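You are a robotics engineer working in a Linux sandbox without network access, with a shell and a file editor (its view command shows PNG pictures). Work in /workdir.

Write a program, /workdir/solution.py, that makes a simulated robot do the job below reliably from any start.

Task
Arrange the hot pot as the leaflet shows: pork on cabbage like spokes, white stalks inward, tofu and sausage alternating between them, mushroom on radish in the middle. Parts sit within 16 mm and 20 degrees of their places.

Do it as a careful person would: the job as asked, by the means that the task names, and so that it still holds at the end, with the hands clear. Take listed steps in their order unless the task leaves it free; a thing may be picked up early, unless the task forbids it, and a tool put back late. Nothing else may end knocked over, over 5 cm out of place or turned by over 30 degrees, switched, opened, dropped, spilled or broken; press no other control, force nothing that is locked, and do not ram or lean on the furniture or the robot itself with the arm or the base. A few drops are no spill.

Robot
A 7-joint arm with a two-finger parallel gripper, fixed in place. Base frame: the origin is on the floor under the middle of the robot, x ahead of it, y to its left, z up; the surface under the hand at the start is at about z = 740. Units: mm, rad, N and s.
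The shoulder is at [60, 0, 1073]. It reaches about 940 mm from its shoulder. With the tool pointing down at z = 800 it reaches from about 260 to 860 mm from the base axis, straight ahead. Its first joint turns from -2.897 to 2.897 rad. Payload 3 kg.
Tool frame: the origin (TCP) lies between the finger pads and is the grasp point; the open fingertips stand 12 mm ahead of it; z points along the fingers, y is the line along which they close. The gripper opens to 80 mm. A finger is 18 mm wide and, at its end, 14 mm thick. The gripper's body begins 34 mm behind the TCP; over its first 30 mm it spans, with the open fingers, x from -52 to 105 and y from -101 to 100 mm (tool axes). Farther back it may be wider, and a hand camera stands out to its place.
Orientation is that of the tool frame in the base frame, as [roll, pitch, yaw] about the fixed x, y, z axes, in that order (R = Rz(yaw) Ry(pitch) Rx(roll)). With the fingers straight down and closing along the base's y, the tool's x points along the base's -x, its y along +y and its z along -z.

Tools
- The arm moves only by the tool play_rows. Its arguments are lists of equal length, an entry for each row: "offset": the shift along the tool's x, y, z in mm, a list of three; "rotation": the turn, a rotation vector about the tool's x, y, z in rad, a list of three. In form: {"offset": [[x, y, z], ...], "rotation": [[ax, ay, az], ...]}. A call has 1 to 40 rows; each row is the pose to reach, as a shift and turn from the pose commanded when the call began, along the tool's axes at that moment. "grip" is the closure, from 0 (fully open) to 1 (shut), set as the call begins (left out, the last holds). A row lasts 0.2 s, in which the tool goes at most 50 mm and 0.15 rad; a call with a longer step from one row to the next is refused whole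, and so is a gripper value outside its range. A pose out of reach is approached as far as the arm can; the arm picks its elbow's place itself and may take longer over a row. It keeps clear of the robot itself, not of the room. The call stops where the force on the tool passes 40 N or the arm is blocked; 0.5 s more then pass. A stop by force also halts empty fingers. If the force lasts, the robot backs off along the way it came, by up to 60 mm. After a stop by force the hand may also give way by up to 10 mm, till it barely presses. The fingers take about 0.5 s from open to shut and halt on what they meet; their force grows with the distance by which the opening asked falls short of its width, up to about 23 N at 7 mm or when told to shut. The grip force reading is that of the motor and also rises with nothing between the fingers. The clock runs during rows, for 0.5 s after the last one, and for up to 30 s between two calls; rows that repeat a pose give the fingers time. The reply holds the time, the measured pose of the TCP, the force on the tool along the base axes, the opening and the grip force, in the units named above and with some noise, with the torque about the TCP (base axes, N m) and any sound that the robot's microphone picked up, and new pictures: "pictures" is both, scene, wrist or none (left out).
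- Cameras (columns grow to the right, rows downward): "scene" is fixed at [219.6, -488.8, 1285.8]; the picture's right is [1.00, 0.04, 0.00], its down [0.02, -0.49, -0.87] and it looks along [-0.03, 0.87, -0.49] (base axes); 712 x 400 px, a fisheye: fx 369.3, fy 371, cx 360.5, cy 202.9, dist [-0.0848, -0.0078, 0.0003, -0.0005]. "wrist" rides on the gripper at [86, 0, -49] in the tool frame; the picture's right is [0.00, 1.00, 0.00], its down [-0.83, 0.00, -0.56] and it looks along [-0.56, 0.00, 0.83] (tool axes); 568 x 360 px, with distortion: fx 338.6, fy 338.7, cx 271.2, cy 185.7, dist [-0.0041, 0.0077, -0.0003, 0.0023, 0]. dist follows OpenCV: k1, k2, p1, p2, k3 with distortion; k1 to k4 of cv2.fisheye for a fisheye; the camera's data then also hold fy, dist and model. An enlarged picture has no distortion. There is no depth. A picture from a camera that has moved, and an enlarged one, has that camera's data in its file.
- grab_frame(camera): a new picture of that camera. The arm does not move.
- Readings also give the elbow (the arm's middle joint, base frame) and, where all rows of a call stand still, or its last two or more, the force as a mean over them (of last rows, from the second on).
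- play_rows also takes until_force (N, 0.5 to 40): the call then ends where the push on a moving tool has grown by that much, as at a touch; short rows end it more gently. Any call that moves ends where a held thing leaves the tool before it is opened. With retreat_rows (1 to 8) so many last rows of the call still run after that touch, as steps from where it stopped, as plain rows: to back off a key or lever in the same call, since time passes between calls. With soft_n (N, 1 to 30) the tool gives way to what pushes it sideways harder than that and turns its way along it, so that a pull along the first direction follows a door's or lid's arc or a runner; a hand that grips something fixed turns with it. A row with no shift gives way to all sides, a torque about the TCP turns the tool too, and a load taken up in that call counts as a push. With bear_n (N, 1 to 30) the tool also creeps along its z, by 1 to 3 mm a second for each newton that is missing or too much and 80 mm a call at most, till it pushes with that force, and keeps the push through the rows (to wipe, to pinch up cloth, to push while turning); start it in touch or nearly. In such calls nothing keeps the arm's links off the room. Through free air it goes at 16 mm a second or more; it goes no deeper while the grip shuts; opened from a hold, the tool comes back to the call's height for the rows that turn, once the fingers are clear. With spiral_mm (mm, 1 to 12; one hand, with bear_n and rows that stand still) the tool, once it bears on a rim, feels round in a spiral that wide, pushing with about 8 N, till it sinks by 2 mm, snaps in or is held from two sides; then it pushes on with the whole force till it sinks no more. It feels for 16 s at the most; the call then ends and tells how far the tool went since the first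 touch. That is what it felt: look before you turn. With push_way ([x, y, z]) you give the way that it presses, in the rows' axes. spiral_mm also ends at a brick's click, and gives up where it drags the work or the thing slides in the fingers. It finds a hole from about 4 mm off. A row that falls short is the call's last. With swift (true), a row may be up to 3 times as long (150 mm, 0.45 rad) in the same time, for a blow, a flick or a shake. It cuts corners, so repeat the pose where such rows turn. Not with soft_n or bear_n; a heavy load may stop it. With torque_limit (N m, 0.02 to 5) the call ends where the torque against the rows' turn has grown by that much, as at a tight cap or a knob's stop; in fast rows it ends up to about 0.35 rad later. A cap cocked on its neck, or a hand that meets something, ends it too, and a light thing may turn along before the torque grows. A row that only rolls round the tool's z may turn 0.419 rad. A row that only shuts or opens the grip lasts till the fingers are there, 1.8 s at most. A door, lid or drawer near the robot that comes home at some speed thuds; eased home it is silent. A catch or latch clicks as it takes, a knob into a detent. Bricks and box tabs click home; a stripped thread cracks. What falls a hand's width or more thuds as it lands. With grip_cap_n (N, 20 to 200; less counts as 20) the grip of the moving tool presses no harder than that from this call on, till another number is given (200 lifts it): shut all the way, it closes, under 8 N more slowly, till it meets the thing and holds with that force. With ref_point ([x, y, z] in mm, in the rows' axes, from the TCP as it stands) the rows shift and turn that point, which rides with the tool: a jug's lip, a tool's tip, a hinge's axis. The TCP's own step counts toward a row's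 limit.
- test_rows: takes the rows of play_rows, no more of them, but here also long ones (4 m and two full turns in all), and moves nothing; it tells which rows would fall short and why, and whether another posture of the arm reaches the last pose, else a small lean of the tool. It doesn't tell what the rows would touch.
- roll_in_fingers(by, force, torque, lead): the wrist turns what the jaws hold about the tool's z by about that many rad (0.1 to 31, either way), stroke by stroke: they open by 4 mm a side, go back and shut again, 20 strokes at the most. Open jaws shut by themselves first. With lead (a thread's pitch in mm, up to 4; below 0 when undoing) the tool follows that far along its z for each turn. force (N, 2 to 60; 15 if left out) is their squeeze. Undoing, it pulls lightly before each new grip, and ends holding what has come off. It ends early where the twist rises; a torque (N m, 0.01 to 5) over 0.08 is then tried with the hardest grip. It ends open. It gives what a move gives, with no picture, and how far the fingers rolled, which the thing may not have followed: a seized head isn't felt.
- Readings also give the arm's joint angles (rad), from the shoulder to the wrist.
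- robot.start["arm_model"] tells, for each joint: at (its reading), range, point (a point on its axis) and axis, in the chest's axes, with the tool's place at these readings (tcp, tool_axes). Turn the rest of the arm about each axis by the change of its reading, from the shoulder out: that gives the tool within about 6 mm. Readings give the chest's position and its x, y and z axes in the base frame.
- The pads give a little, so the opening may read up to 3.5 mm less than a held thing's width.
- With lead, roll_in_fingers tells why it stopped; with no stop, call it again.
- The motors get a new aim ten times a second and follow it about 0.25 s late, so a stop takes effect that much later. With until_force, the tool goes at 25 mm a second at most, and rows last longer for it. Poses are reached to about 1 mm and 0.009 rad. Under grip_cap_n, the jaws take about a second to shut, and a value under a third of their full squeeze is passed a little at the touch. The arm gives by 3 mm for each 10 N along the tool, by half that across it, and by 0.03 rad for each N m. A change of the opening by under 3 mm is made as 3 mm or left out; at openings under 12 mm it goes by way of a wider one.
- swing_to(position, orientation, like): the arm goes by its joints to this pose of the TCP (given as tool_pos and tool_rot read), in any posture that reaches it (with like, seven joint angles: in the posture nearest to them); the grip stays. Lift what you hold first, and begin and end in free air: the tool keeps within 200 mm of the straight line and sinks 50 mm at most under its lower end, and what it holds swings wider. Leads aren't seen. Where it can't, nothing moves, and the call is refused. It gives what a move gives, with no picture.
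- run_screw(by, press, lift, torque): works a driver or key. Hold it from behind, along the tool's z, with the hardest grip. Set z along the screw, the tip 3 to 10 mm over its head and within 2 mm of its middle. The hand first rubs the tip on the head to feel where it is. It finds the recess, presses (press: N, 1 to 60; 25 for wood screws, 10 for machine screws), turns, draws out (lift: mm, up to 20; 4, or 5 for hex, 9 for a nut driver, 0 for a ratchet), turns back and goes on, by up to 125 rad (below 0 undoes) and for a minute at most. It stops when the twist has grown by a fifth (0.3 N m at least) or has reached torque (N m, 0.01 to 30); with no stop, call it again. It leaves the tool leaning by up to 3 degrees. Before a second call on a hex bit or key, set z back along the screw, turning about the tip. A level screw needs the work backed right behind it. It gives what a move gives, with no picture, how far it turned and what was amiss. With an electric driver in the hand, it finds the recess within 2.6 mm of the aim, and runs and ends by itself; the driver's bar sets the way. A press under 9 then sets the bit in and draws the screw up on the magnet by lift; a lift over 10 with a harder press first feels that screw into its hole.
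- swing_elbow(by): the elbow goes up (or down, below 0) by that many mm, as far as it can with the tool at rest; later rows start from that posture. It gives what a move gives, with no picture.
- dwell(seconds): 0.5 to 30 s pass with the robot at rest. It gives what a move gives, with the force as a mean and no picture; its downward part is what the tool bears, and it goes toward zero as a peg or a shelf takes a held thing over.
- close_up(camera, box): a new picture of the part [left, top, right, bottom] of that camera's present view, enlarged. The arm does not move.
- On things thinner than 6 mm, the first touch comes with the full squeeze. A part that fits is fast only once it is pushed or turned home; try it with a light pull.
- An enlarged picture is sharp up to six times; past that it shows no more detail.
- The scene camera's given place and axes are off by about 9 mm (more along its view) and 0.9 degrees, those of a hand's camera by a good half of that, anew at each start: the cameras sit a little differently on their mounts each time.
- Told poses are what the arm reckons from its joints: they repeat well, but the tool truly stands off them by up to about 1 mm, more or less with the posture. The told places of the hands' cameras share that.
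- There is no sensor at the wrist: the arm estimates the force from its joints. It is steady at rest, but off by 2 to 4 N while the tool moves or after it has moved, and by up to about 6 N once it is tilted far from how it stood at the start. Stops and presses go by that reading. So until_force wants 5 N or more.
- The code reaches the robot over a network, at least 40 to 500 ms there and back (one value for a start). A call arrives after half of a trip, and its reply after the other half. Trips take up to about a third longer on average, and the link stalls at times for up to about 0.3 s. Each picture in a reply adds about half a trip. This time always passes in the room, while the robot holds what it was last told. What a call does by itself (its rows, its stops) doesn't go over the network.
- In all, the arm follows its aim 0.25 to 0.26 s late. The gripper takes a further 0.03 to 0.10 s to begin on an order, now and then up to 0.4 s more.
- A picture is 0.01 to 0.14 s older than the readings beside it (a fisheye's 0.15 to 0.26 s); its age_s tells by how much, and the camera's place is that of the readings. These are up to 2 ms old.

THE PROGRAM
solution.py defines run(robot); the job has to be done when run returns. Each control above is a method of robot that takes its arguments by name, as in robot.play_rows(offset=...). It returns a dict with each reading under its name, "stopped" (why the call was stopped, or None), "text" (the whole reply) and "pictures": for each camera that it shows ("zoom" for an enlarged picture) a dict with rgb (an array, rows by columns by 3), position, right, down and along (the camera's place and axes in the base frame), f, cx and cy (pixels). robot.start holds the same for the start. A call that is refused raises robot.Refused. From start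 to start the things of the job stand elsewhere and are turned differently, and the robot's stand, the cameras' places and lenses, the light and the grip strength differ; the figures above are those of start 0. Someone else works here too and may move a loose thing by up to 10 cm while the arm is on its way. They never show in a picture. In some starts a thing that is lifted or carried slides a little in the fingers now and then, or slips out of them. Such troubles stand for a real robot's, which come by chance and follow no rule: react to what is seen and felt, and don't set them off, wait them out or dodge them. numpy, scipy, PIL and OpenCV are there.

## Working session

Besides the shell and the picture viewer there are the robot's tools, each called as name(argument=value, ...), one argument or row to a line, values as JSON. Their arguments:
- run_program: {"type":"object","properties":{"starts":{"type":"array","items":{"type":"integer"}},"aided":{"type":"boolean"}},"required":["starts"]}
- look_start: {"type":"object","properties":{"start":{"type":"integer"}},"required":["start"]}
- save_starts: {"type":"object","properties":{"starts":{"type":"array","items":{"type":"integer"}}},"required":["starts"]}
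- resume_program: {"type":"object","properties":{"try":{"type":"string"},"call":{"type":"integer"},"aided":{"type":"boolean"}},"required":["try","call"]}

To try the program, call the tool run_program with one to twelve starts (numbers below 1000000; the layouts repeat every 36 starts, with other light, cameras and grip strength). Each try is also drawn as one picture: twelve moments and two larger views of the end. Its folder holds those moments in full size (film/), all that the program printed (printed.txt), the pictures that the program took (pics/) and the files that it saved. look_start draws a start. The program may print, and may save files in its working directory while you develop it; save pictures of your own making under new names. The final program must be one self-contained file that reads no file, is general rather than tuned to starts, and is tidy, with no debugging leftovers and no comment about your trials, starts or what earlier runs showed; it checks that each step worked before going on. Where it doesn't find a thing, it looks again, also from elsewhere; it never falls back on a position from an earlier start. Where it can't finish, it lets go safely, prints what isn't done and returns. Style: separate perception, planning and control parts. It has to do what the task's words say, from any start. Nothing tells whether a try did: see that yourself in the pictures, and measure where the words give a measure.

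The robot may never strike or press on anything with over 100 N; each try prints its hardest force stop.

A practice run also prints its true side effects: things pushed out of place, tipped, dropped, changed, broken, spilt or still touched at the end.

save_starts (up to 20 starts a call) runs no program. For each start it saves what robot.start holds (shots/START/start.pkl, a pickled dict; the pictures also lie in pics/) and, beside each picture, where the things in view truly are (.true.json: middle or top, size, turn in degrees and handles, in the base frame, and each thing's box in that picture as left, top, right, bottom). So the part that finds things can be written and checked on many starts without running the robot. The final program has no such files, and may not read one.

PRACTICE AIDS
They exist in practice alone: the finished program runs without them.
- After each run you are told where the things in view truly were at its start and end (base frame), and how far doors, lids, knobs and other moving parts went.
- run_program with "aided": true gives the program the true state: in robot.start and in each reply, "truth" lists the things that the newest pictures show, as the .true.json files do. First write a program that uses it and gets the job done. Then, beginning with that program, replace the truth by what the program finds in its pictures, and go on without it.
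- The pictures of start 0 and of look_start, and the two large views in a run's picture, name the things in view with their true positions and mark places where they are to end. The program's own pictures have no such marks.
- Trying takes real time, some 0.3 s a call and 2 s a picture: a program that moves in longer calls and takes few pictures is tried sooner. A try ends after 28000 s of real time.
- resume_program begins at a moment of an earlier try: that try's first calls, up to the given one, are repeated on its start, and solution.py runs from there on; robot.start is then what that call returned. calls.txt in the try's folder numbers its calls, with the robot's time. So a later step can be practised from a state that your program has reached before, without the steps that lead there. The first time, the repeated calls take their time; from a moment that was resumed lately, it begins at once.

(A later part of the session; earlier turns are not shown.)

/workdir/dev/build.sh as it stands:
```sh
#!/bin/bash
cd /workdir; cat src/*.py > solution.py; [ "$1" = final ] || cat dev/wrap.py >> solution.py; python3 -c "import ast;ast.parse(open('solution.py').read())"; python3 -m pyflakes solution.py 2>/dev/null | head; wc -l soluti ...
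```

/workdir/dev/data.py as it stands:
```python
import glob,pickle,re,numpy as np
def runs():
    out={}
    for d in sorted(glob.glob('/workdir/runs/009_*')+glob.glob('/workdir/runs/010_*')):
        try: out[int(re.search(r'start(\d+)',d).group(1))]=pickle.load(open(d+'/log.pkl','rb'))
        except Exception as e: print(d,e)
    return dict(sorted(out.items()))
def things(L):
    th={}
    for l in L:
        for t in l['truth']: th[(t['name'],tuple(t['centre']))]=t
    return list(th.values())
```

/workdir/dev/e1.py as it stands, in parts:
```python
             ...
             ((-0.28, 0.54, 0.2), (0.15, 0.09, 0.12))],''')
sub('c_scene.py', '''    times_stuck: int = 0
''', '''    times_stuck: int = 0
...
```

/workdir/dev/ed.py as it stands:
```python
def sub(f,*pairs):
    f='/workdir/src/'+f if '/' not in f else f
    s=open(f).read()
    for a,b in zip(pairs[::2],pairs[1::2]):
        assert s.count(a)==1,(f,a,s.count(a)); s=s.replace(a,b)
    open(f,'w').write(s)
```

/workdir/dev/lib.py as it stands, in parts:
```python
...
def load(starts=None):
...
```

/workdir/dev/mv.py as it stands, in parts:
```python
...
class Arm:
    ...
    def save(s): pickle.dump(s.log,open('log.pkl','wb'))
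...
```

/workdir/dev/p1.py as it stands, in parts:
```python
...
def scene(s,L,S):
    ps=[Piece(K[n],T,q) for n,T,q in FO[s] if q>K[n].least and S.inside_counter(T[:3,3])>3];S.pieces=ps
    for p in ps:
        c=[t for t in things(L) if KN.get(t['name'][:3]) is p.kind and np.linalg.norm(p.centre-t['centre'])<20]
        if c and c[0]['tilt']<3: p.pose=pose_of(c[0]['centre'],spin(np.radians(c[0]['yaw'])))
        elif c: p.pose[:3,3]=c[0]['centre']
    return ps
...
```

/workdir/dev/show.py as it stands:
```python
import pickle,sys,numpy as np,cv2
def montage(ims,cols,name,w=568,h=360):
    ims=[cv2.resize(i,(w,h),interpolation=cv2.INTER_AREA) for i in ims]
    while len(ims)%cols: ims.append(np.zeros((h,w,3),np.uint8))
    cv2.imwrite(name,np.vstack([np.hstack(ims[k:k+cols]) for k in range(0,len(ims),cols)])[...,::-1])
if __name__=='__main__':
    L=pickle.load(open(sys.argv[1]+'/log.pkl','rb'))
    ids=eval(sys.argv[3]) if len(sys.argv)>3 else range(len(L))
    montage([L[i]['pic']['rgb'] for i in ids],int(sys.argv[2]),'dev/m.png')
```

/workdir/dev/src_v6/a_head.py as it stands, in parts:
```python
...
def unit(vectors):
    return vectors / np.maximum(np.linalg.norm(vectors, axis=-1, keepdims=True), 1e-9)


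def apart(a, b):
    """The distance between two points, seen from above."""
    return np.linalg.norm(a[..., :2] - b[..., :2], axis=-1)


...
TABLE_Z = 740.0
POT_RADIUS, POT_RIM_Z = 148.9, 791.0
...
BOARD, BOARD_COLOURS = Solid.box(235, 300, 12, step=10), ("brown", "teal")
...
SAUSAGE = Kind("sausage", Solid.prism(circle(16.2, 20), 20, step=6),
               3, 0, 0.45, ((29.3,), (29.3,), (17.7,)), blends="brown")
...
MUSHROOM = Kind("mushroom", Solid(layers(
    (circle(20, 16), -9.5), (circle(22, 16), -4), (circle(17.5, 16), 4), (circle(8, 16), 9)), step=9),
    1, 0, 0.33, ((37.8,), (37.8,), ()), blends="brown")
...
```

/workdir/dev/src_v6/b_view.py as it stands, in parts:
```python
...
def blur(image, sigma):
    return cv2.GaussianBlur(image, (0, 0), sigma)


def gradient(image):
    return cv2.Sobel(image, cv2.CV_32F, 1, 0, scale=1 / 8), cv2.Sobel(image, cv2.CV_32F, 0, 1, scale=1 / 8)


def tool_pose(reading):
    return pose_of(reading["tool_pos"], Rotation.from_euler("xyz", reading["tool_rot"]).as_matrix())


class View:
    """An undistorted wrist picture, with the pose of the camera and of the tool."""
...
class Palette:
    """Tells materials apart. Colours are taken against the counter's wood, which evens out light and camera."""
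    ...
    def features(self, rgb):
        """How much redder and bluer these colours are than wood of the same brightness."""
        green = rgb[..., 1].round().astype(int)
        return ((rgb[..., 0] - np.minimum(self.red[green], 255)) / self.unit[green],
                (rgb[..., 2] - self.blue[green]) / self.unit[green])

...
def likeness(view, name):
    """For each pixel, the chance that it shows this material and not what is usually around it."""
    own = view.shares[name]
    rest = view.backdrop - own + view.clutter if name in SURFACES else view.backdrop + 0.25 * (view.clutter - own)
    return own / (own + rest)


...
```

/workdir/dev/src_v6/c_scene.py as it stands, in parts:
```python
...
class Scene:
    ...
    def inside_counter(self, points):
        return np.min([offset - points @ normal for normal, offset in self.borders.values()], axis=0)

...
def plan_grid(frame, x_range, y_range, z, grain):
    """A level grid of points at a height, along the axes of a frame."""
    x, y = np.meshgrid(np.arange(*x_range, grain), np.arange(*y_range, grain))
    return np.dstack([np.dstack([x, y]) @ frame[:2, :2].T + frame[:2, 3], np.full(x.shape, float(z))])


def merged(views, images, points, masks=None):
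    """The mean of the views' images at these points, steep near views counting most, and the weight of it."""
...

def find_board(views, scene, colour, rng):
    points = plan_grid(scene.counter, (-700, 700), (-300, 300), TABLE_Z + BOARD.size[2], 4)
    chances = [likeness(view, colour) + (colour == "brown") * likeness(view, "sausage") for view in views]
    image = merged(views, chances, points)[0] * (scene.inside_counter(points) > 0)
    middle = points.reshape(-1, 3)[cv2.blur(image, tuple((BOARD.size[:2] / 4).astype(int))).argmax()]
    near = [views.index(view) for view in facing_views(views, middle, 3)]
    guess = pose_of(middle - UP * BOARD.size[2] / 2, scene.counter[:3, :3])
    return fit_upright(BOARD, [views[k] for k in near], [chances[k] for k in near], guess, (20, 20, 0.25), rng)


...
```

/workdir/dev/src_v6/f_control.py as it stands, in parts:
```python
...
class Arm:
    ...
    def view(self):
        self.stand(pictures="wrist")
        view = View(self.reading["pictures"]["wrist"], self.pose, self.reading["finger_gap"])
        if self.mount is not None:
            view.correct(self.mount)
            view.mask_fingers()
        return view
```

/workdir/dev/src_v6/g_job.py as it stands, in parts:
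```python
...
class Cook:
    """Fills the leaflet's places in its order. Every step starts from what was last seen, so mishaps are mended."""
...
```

```bash
cd /workdir/dev; python3 - <<'E'
from ed import *
sub('c_scene.py','''def find_board(views, scene, colour, rng):
    points = plan_grid(scene.counter, (-700, 700), (-300, 300), TABLE_Z + BOARD.size[2], 4)
    chances = [likeness(view, colour) + (colour == "brown") * likeness(view, "sausage") for view in views]
    image = merged(views, chances, points)[0] * (scene.inside_counter(points) > 0)
''','''def find_board(views, scene, colour, rng):
    """The pose of the board of a colour, sought on the counter outside the pot."""
    points = plan_grid(scene.counter, (-700, 700), (-300, 300), TABLE_Z + BOARD.size[2], 4)
    alike = [colour, *[kind.name for kind in (SAUSAGE, MUSHROOM) if kind.blends == colour]]
    chances = [sum(view.shares[name] for name in alike) / (view.backdrop + view.clutter) for view in views]
    possible = (scene.inside_counter(points) > 0) & (apart(points, scene.pot[:3, 3]) > POT_RADIUS + 30)
    image = merged(views, chances, points)[0] * possible
''')
E
sed -n 175,280p ../src/d_find.py
```

```text
    def has_moved(self, piece, view):
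        """Whether a view that should show a piece does not show it where it was."""
        if not piece.seen_closely or self.scene.lying_on(piece) or angle_between(view.eye - piece.centre, UP) > 0.9:
            return False
        (fit,), (share,) = self.agreement(piece, [view])
        return share > 0.6 and fit < 0.45 * piece.quality

    def pot_has_moved(self, view):
        """Whether a view that should show the pot's far rim against the bare counter does not show it there."""
        outward = np.column_stack([circle(1, 120), np.zeros(120)])
        middle = np.array([*self.scene.pot[:2, 3], POT_RIM_Z])
        points = middle + np.multiply.outer(POT_RADIUS + np.array([-7, 7]), outward)
        seen = self.prepare(view).sample(view.valid, points).all(axis=0)
        seen &= (np.sum((points[0] - view.eye) * outward, axis=1) > 0) & (angle_between(view.eye - points[0], UP) < 1)
        behind = layers((view.onto_plane(view.project(points[1]), TABLE_Z), TABLE_Z + 6))
        seen &= (self.scene.distance(behind, self.scene.pieces) > 5) & (self.scene.inside_counter(behind) > 10)
        inside, outside = view.sample(np.log(blur(view.rgb[..., 0].astype(np.float32), 1.5) + 10), points)
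        return seen.sum() >= 8 and np.mean((outside - inside)[seen] > 0.25) < 0.4

    def refine(self, piece, views):
        """By how much these views shift a piece sideways."""
        found = self.fit(piece.kind, views, piece.centre, self.scene.besides(piece), piece.pose, afresh=False)
        return (found.centre - piece.centre) * (1, 1, 0)

    def in_hand(self, kind, view, grasp):
        """The grasp that a view shows on the piece that should be in the fingers, or None if it is not there."""
        held = np.linalg.inv(grasp)
        patch = Patch(self.prepare(view), likeness(view, kind.name), view.valid,
                      (view.tool @ held)[:3, 3], kind.solid.radius + 20, 0.4)
        spread = np.array([2.0, 1.0, 4.0, 0.15])

        def slid(x):
            return pose_of(x[..., :3], turn(x[..., 3:] * (0, 1, 0))) @ held

        def score(x):
            fits, shares = patch.match(kind.solid, view.tool @ slid(x))
            return fits / np.maximum(shares, 0.2) - 0.02 * ((x / spread) ** 2).sum(axis=1)

        starts = self.rng.normal(size=(300, 4)) * spread * 1.3
        best, value = evolve(score, starts[np.argsort(-score(starts))[:24]], 20, self.rng)
        if value < 0.33:
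            return None
        return np.linalg.inv(slid(best)) if np.linalg.norm(best[:3]) > 4 or abs(best[3]) > 0.3 else grasp

    def fallen(self, kind, views, around, reach, known):
        """A list with a piece near a point that lies in no usual way, if there is one."""
        def free(point):
            return all(other.kind.solid.distance(other.pose, point) > 2 for other in known)

        spots = [spot for lift in (-4, 12, 28) for spot in self.spots(kind, views, around, reach, lift)]
        spots = [spot for _, spot in sorted(spots, key=lambda spot: -spot[0]) if free(spot - 4 * UP)]
        for spot in spots[:4]:
            shown = best_views(views, spot, 3)
            piece = len(shown) > 1 and self.fit(kind, shown, spot, known, tumbled=True)
            if piece and piece.quality > kind.least + 0.05 and free(piece.centre):
                return [piece]
        return []

    def discover(self, views, around, reach):
        """Adds the pieces within reach of a point that these views show and that are not known yet."""
        for kind in KINDS:
            lacking, known, found = self.scene.lacking(kind), self.scene.pieces, []
            for _, spot in self.spots(kind, views, around, reach):
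                taken = any(overlaps(spot, piece, kind) for piece in known + found)
                shown = best_views(views, spot, 3)
                if not taken and len(shown) > (0 if lacking else 1):
                    found += [self.fit(kind, shown, spot, known)]
                    found = [piece for piece in found if piece.quality >= kind.least
                             and not any(overlaps(piece.centre, other, kind) for other in known)]
            if len(found) < lacking and self.scene.lost_at is not None:
                found += self.fallen(kind, views, around, reach, known + found)
            found.sort(key=lambda piece: -piece.quality)
            known += [piece for rank, piece in enumerate(found) if rank < lacking or piece.quality > kind.least + 0.15]

    def update(self, views, around, reach, wanted=None):
        """Brings what is known of the surroundings of a point up to date."""
        for piece in sorted(self.scene.pieces, key=lambda piece: apart(piece.centre, around)):
            if apart(piece.centre, around) < reach + 30 and (piece is wanted or not self.scene.lying_on(piece)):
                self.revise(piece, views, piece is wanted)
        self.discover(views, around, (reach, reach))


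def quality(kind, pose, patches):
    """How well all the views bear out the outline of a piece at this pose."""
    fits, shares = np.array([patch.match(kind.solid, pose[None]) for patch in patches])[..., 0].T
    weakest = (fits / np.maximum(shares, 0.01))[shares >= min(0.5, shares.max())].min()
    return min(fits.sum() / max(shares.sum(), 0.7), 1.6 * weakest)


def overlaps(point, piece, kind):
    """Whether what looks like a kind at a point is better explained by a piece that is there."""
    if (piece.kind, kind) in ((CABBAGE, PORK), (RADISH, MUSHROOM), (CABBAGE, SAUSAGE), (CABBAGE, MUSHROOM)):
        return False
    return piece.kind.solid.distance(piece.pose, np.array([*point[:2], piece.centre[2]])) < 4


def best_views(views, point, count):
    """The nearest views that show the surroundings of a point."""
    ring = point + np.column_stack([circle(25, 8), np.zeros(8)])
    shown = [view.sample(view.valid, ring[None]).mean() / np.linalg.norm(point - view.eye) for view in views]
    return [views[k] for k in np.argsort(shown)[::-1][:count] if shown[k] >= 0.4 * max(shown)]
```

save_starts(
  starts=[144,216,252,288,324,360,396,432,468,504,540,576,612,648,684,720,756,792,828,864],
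)

```text
shots/144: start.pkl, pics/000_scene.true.json, pics/000_wrist.true.json
shots/216: start.pkl, pics/000_scene.true.json, pics/000_wrist.true.json
shots/252: start.pkl, pics/000_scene.true.json, pics/000_wrist.true.json
shots/288: start.pkl, pics/000_scene.true.json, pics/000_wrist.true.json
shots/324: start.pkl, pics/000_scene.true.json, pics/000_wrist.true.json
shots/360: start.pkl, pics/000_scene.true.json, pics/000_wrist.true.json
shots/396: start.pkl, pics/000_scene.true.json, pics/000_wrist.true.json
shots/432: start.pkl, pics/000_scene.true.json, pics/000_wrist.true.json
shots/468: start.pkl, pics/000_scene.true.json, pics/000_wrist.true.json
shots/504: start.pkl, pics/000_scene.true.json, pics/000_wrist.true.json
shots/540: start.pkl, pics/000_scene.true.json, pics/000_wrist.true.json
shots/576: start.pkl, pics/000_scene.true.json, pics/000_wrist.true.json
shots/612: start.pkl, pics/000_scene.true.json, pics/000_wrist.true.json
shots/648: start.pkl, pics/000_scene.true.json, pics/000_wrist.true.json
shots/684: start.pkl, pics/000_scene.true.json, pics/000_wrist.true.json
shots/720: start.pkl, pics/000_scene.true.json, pics/000_wrist.true.json
shots/756: start.pkl, pics/000_scene.true.json, pics/000_wrist.true.json
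shots/792: start.pkl, pics/000_scene.true.json, pics/000_wrist.true.json
shots/828: start.pkl, pics/000_scene.true.json, pics/000_wrist.true.json
shots/864: start.pkl, pics/000_scene.true.json, pics/000_wrist.true.json
```

save_starts(
  starts=[219,255,291,327,363,399,435,471,507,543,579,615,651,687,723,759,795,831,867,903],
)

```text
shots/219: start.pkl, pics/000_scene.true.json, pics/000_wrist.true.json
shots/255: start.pkl, pics/000_scene.true.json, pics/000_wrist.true.json
shots/291: start.pkl, pics/000_scene.true.json, pics/000_wrist.true.json
shots/327: start.pkl, pics/000_scene.true.json, pics/000_wrist.true.json
shots/363: start.pkl, pics/000_scene.true.json, pics/000_wrist.true.json
shots/399: start.pkl, pics/000_scene.true.json, pics/000_wrist.true.json
shots/435: start.pkl, pics/000_scene.true.json, pics/000_wrist.true.json
shots/471: start.pkl, pics/000_scene.true.json, pics/000_wrist.true.json
shots/507: start.pkl, pics/000_scene.true.json, pics/000_wrist.true.json
shots/543: start.pkl, pics/000_scene.true.json, pics/000_wrist.true.json
shots/579: start.pkl, pics/000_scene.true.json, pics/000_wrist.true.json
shots/615: start.pkl, pics/000_scene.true.json, pics/000_wrist.true.json
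shots/651: start.pkl, pics/000_scene.true.json, pics/000_wrist.true.json
shots/687: start.pkl, pics/000_scene.true.json, pics/000_wrist.true.json
shots/723: start.pkl, pics/000_scene.true.json, pics/000_wrist.true.json
shots/759: start.pkl, pics/000_scene.true.json, pics/000_wrist.true.json
shots/795: start.pkl, pics/000_scene.true.json, pics/000_wrist.true.json
shots/831: start.pkl, pics/000_scene.true.json, pics/000_wrist.true.json
shots/867: start.pkl, pics/000_scene.true.json, pics/000_wrist.true.json
shots/903: start.pkl, pics/000_scene.true.json, pics/000_wrist.true.json
```

save_starts(
  starts=[221,257,293,329,365,401,437,473,509,545,581,617,653,689,725,761,797,833,869,905],
)

```text
shots/221: start.pkl, pics/000_scene.true.json, pics/000_wrist.true.json
shots/257: start.pkl, pics/000_scene.true.json, pics/000_wrist.true.json
shots/293: start.pkl, pics/000_scene.true.json, pics/000_wrist.true.json
shots/329: start.pkl, pics/000_scene.true.json, pics/000_wrist.true.json
shots/365: start.pkl, pics/000_scene.true.json, pics/000_wrist.true.json
shots/401: start.pkl, pics/000_scene.true.json, pics/000_wrist.true.json
shots/437: start.pkl, pics/000_scene.true.json, pics/000_wrist.true.json
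shots/473: start.pkl, pics/000_scene.true.json, pics/000_wrist.true.json
shots/509: start.pkl, pics/000_scene.true.json, pics/000_wrist.true.json
shots/545: start.pkl, pics/000_scene.true.json, pics/000_wrist.true.json
shots/581: start.pkl, pics/000_scene.true.json, pics/000_wrist.true.json
shots/617: start.pkl, pics/000_scene.true.json, pics/000_wrist.true.json
shots/653: start.pkl, pics/000_scene.true.json, pics/000_wrist.true.json
shots/689: start.pkl, pics/000_scene.true.json, pics/000_wrist.true.json
shots/725: start.pkl, pics/000_scene.true.json, pics/000_wrist.true.json
shots/761: start.pkl, pics/000_scene.true.json, pics/000_wrist.true.json
shots/797: start.pkl, pics/000_scene.true.json, pics/000_wrist.true.json
shots/833: start.pkl, pics/000_scene.true.json, pics/000_wrist.true.json
shots/869: start.pkl, pics/000_scene.true.json, pics/000_wrist.true.json
shots/905: start.pkl, pics/000_scene.true.json, pics/000_wrist.true.json
```

save_starts(
  starts=[225,261,297,333,369,405,441,477,513,549,585,621,657,693,729,765,801,837,873,909],
)

```text
shots/225: start.pkl, pics/000_scene.true.json, pics/000_wrist.true.json
shots/261: start.pkl, pics/000_scene.true.json, pics/000_wrist.true.json
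shots/297: start.pkl, pics/000_scene.true.json, pics/000_wrist.true.json
shots/333: start.pkl, pics/000_scene.true.json, pics/000_wrist.true.json
shots/369: start.pkl, pics/000_scene.true.json, pics/000_wrist.true.json
shots/405: start.pkl, pics/000_scene.true.json, pics/000_wrist.true.json
shots/441: start.pkl, pics/000_scene.true.json, pics/000_wrist.true.json
shots/477: start.pkl, pics/000_scene.true.json, pics/000_wrist.true.json
shots/513: start.pkl, pics/000_scene.true.json, pics/000_wrist.true.json
shots/549: start.pkl, pics/000_scene.true.json, pics/000_wrist.true.json
shots/585: start.pkl, pics/000_scene.true.json, pics/000_wrist.true.json
shots/621: start.pkl, pics/000_scene.true.json, pics/000_wrist.true.json
shots/657: start.pkl, pics/000_scene.true.json, pics/000_wrist.true.json
shots/693: start.pkl, pics/000_scene.true.json, pics/000_wrist.true.json
shots/729: start.pkl, pics/000_scene.true.json, pics/000_wrist.true.json
shots/765: start.pkl, pics/000_scene.true.json, pics/000_wrist.true.json
shots/801: start.pkl, pics/000_scene.true.json, pics/000_wrist.true.json
shots/837: start.pkl, pics/000_scene.true.json, pics/000_wrist.true.json
shots/873: start.pkl, pics/000_scene.true.json, pics/000_wrist.true.json
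shots/909: start.pkl, pics/000_scene.true.json, pics/000_wrist.true.json
```

save_starts(
  starts=[228,264,300,336,372,408,444,480,516,552,588,624,660,696,732,768,804,840,876,912],
)

```text
shots/228: start.pkl, pics/000_scene.true.json, pics/000_wrist.true.json
shots/264: start.pkl, pics/000_scene.true.json, pics/000_wrist.true.json
shots/300: start.pkl, pics/000_scene.true.json, pics/000_wrist.true.json
shots/336: start.pkl, pics/000_scene.true.json, pics/000_wrist.true.json
shots/372: start.pkl, pics/000_scene.true.json, pics/000_wrist.true.json
shots/408: start.pkl, pics/000_scene.true.json, pics/000_wrist.true.json
shots/444: start.pkl, pics/000_scene.true.json, pics/000_wrist.true.json
shots/480: start.pkl, pics/000_scene.true.json, pics/000_wrist.true.json
shots/516: start.pkl, pics/000_scene.true.json, pics/000_wrist.true.json
shots/552: start.pkl, pics/000_scene.true.json, pics/000_wrist.true.json
shots/588: start.pkl, pics/000_scene.true.json, pics/000_wrist.true.json
shots/624: start.pkl, pics/000_scene.true.json, pics/000_wrist.true.json
shots/660: start.pkl, pics/000_scene.true.json, pics/000_wrist.true.json
shots/696: start.pkl, pics/000_scene.true.json, pics/000_wrist.true.json
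shots/732: start.pkl, pics/000_scene.true.json, pics/000_wrist.true.json
shots/768: start.pkl, pics/000_scene.true.json, pics/000_wrist.true.json
shots/804: start.pkl, pics/000_scene.true.json, pics/000_wrist.true.json
shots/840: start.pkl, pics/000_scene.true.json, pics/000_wrist.true.json
shots/876: start.pkl, pics/000_scene.true.json, pics/000_wrist.true.json
shots/912: start.pkl, pics/000_scene.true.json, pics/000_wrist.true.json
```

```bash
cd /workdir; export OMP_NUM_THREADS=1 OPENBLAS_NUM_THREADS=1; cat > dev/q8.py <<'E'
from lib import *
rows=[]
for n in sorted(int(os.path.basename(d)) for d in glob.glob('shots/*')):
    if n<100: continue
    st=pickle.load(open(f'shots/{n}/start.pkl','rb'));pic=st['pictures']['wrist'];v=View(pic,tool_pose(st),80)
    try: P=Palette([v])
    except Exception as e: print(n,'palette',e);continue
    tr=json.load(open(f'shots/{n}/pics/000_wrist.true.json'))
    rgb=blur(v.rgb.astype(np.float32),1.5);g=rgb[...,1];r,b=P.features(rgb)
    m=(g<.68*P.level)&(g>.3*P.level)&(rgb[...,0]>1.35*g);m[250:]=0
    f=np.zeros_like(m);f[300:]=1;f&=(g<.45*P.level)&(rgb[...,0]<1.45*g)
    grey=v.rgb.astype(np.float32).mean(2);hf=grey-blur(grey,1);gr=np.hypot(*gradient(grey));gr2=np.hypot(*gradient(blur(grey,2)))
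    top=gr2>np.percentile(gr2,99)
    rows.append((n,n%36,P.level,P.unit[100],P.red[100],np.median(r[m]),np.median(b[m]),np.median(r[f]),np.median(b[f]),np.median(abs(hf)),gr[top].mean()/gr2[top].mean(),(v.rgb[...,0]>=254).mean()))
A=np.array(rows);np.save('dev/q8.npy',A)
names='lev u100 r100 brown_r brown_b fing_r fing_b noise sharp clip'.split()
for j,k in enumerate(names):
    o=np.argsort(A[:,j+2]);print(k.ljust(8),'lo',' '.join('%d:%.2f'%(A[i,0],A[i,j+2]) for i in o[:4]),'med %.2f'%np.median(A[:,j+2]),'hi',' '.join('%d:%.2f'%(A[i,0],A[i,j+2]) for i in o[-4:]),'| 144 %.2f'%A[0,j+2])
E
python3 dev/q8.py
```

```text
Traceback (most recent call last):
  File "/workdir/dev/q8.py", line 8, in <module>
    tr=json.load(open(f'shots/{n}/pics/000_wrist.true.json'))
       ^^^^
NameError: name 'json' is not defined. Did you forget to import 'json'?
```

```bash
cd /workdir; export OMP_NUM_THREADS=1 OPENBLAS_NUM_THREADS=1; sed -i '/tr=json/d' dev/q8.py; python3 dev/q8.py
```

```text
lev      lo 792:149.00 795:158.00 437:160.00 617:162.00 med 189.50 hi 624:223.00 756:223.00 545:229.00 225:242.00 | 144 186.00
u100     lo 399:19.53 876:20.83 804:24.20 725:24.39 med 30.87 hi 324:39.39 540:39.58 720:39.58 576:41.62 | 144 38.00
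r100     lo 399:109.90 876:113.59 588:114.43 903:115.15 med 125.25 hi 612:137.50 624:137.86 261:138.14 720:139.01 | 144 132.04
brown_r  lo 831:0.05 255:0.05 468:0.06 615:0.06 med 0.42 hi 588:0.82 876:1.10 903:1.47 471:1.58 | 144 0.40
brown_b  lo 867:-1.47 399:-0.86 876:-0.80 804:-0.64 med -0.06 hi 216:0.22 549:0.22 228:0.22 333:0.24 | 144 0.14
fing_r   lo 689:-0.68 831:-0.68 291:-0.66 471:-0.66 med -0.21 hi 399:0.05 876:0.06 336:0.07 588:0.10 | 144 -0.03
fing_b   lo 399:-0.04 336:0.00 876:0.01 588:0.03 med 0.22 hi 441:0.39 363:0.39 648:0.41 549:0.43 | 144 0.25
noise    lo 725:0.43 696:0.47 221:0.48 264:0.50 med 0.78 hi 909:1.35 912:1.36 581:1.38 509:1.39 | 144 0.52
sharp    lo 792:1.56 435:1.59 471:1.65 365:1.65 med 1.87 hi 876:2.10 545:2.11 905:2.11 336:2.17 | 144 1.95
clip     lo 293:0.00 297:0.00 365:0.00 617:0.00 med 0.01 hi 261:0.28 756:0.29 225:0.31 624:0.35 | 144 0.04
```

```bash
cd /workdir; python3 - <<'E'
import cv2,numpy as np
N=[144,399,876,588,336,804,903,471,867,831,689,225,624,792,576,720,509,435,549,795]
ims=[]
for n in N:
    im=cv2.resize(cv2.imread(f'shots/{n}/pics/000_wrist.png'),(312,198),interpolation=cv2.INTER_AREA);cv2.putText(im,str(n),(5,20),0,.7,(255,0,0),2);ims.append(im)
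cv2.imwrite('dev/m.png',np.vstack([np.hstack(ims[k:k+4]) for k in range(0,20,4)]))
E
```

```text
(no output)
```

View /workdir/dev/m.png

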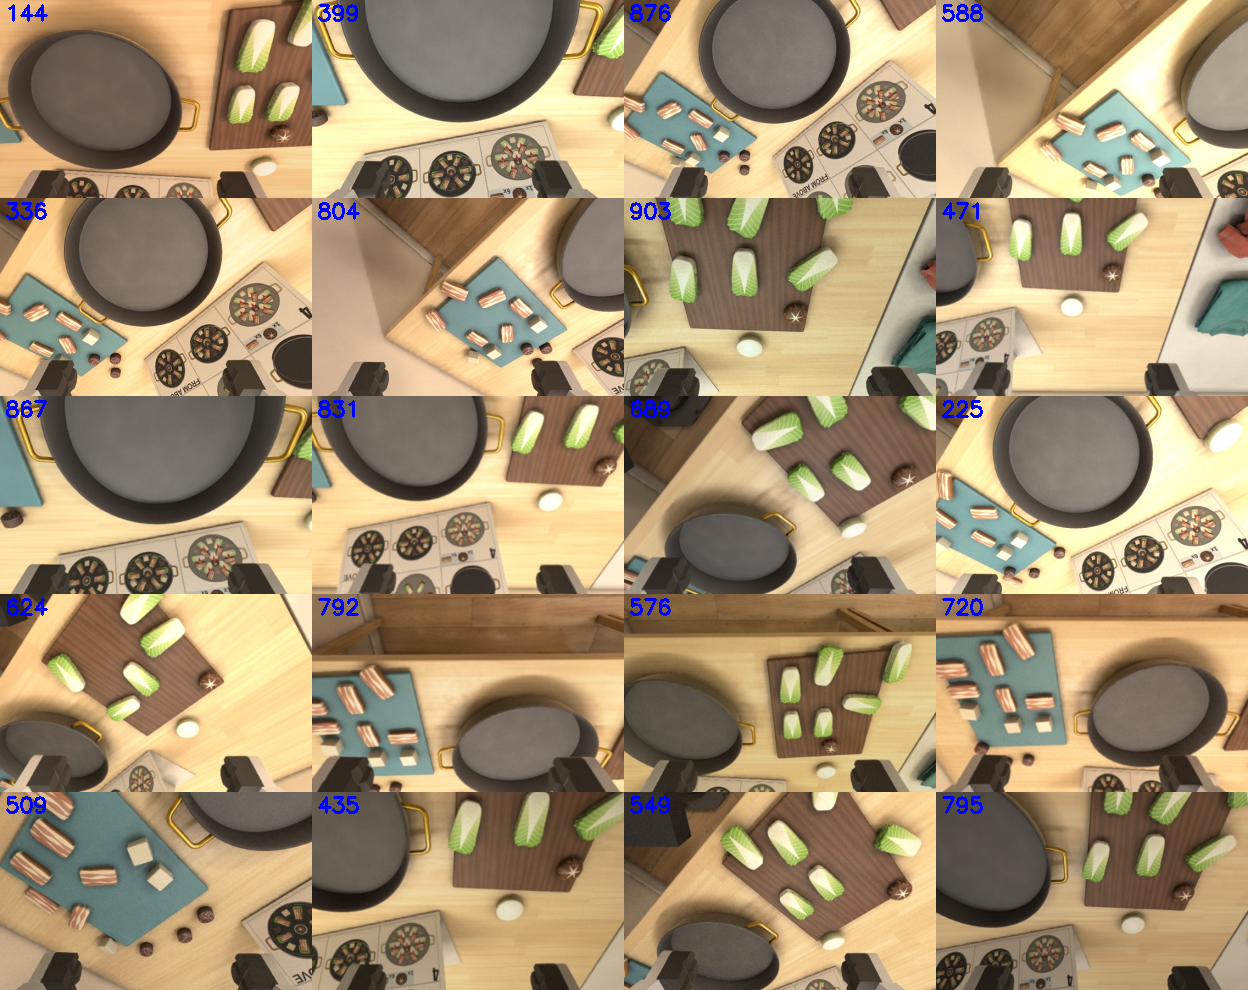

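```bash
cd /workdir; cat >> dev/wrap.py <<'E'
_step = Cook.step
Cook.step = lambda s: s.arm.reading['time_s'] < 2000 and _step(s)
E
dev/build.sh
```

```text
2114 solution.py
```

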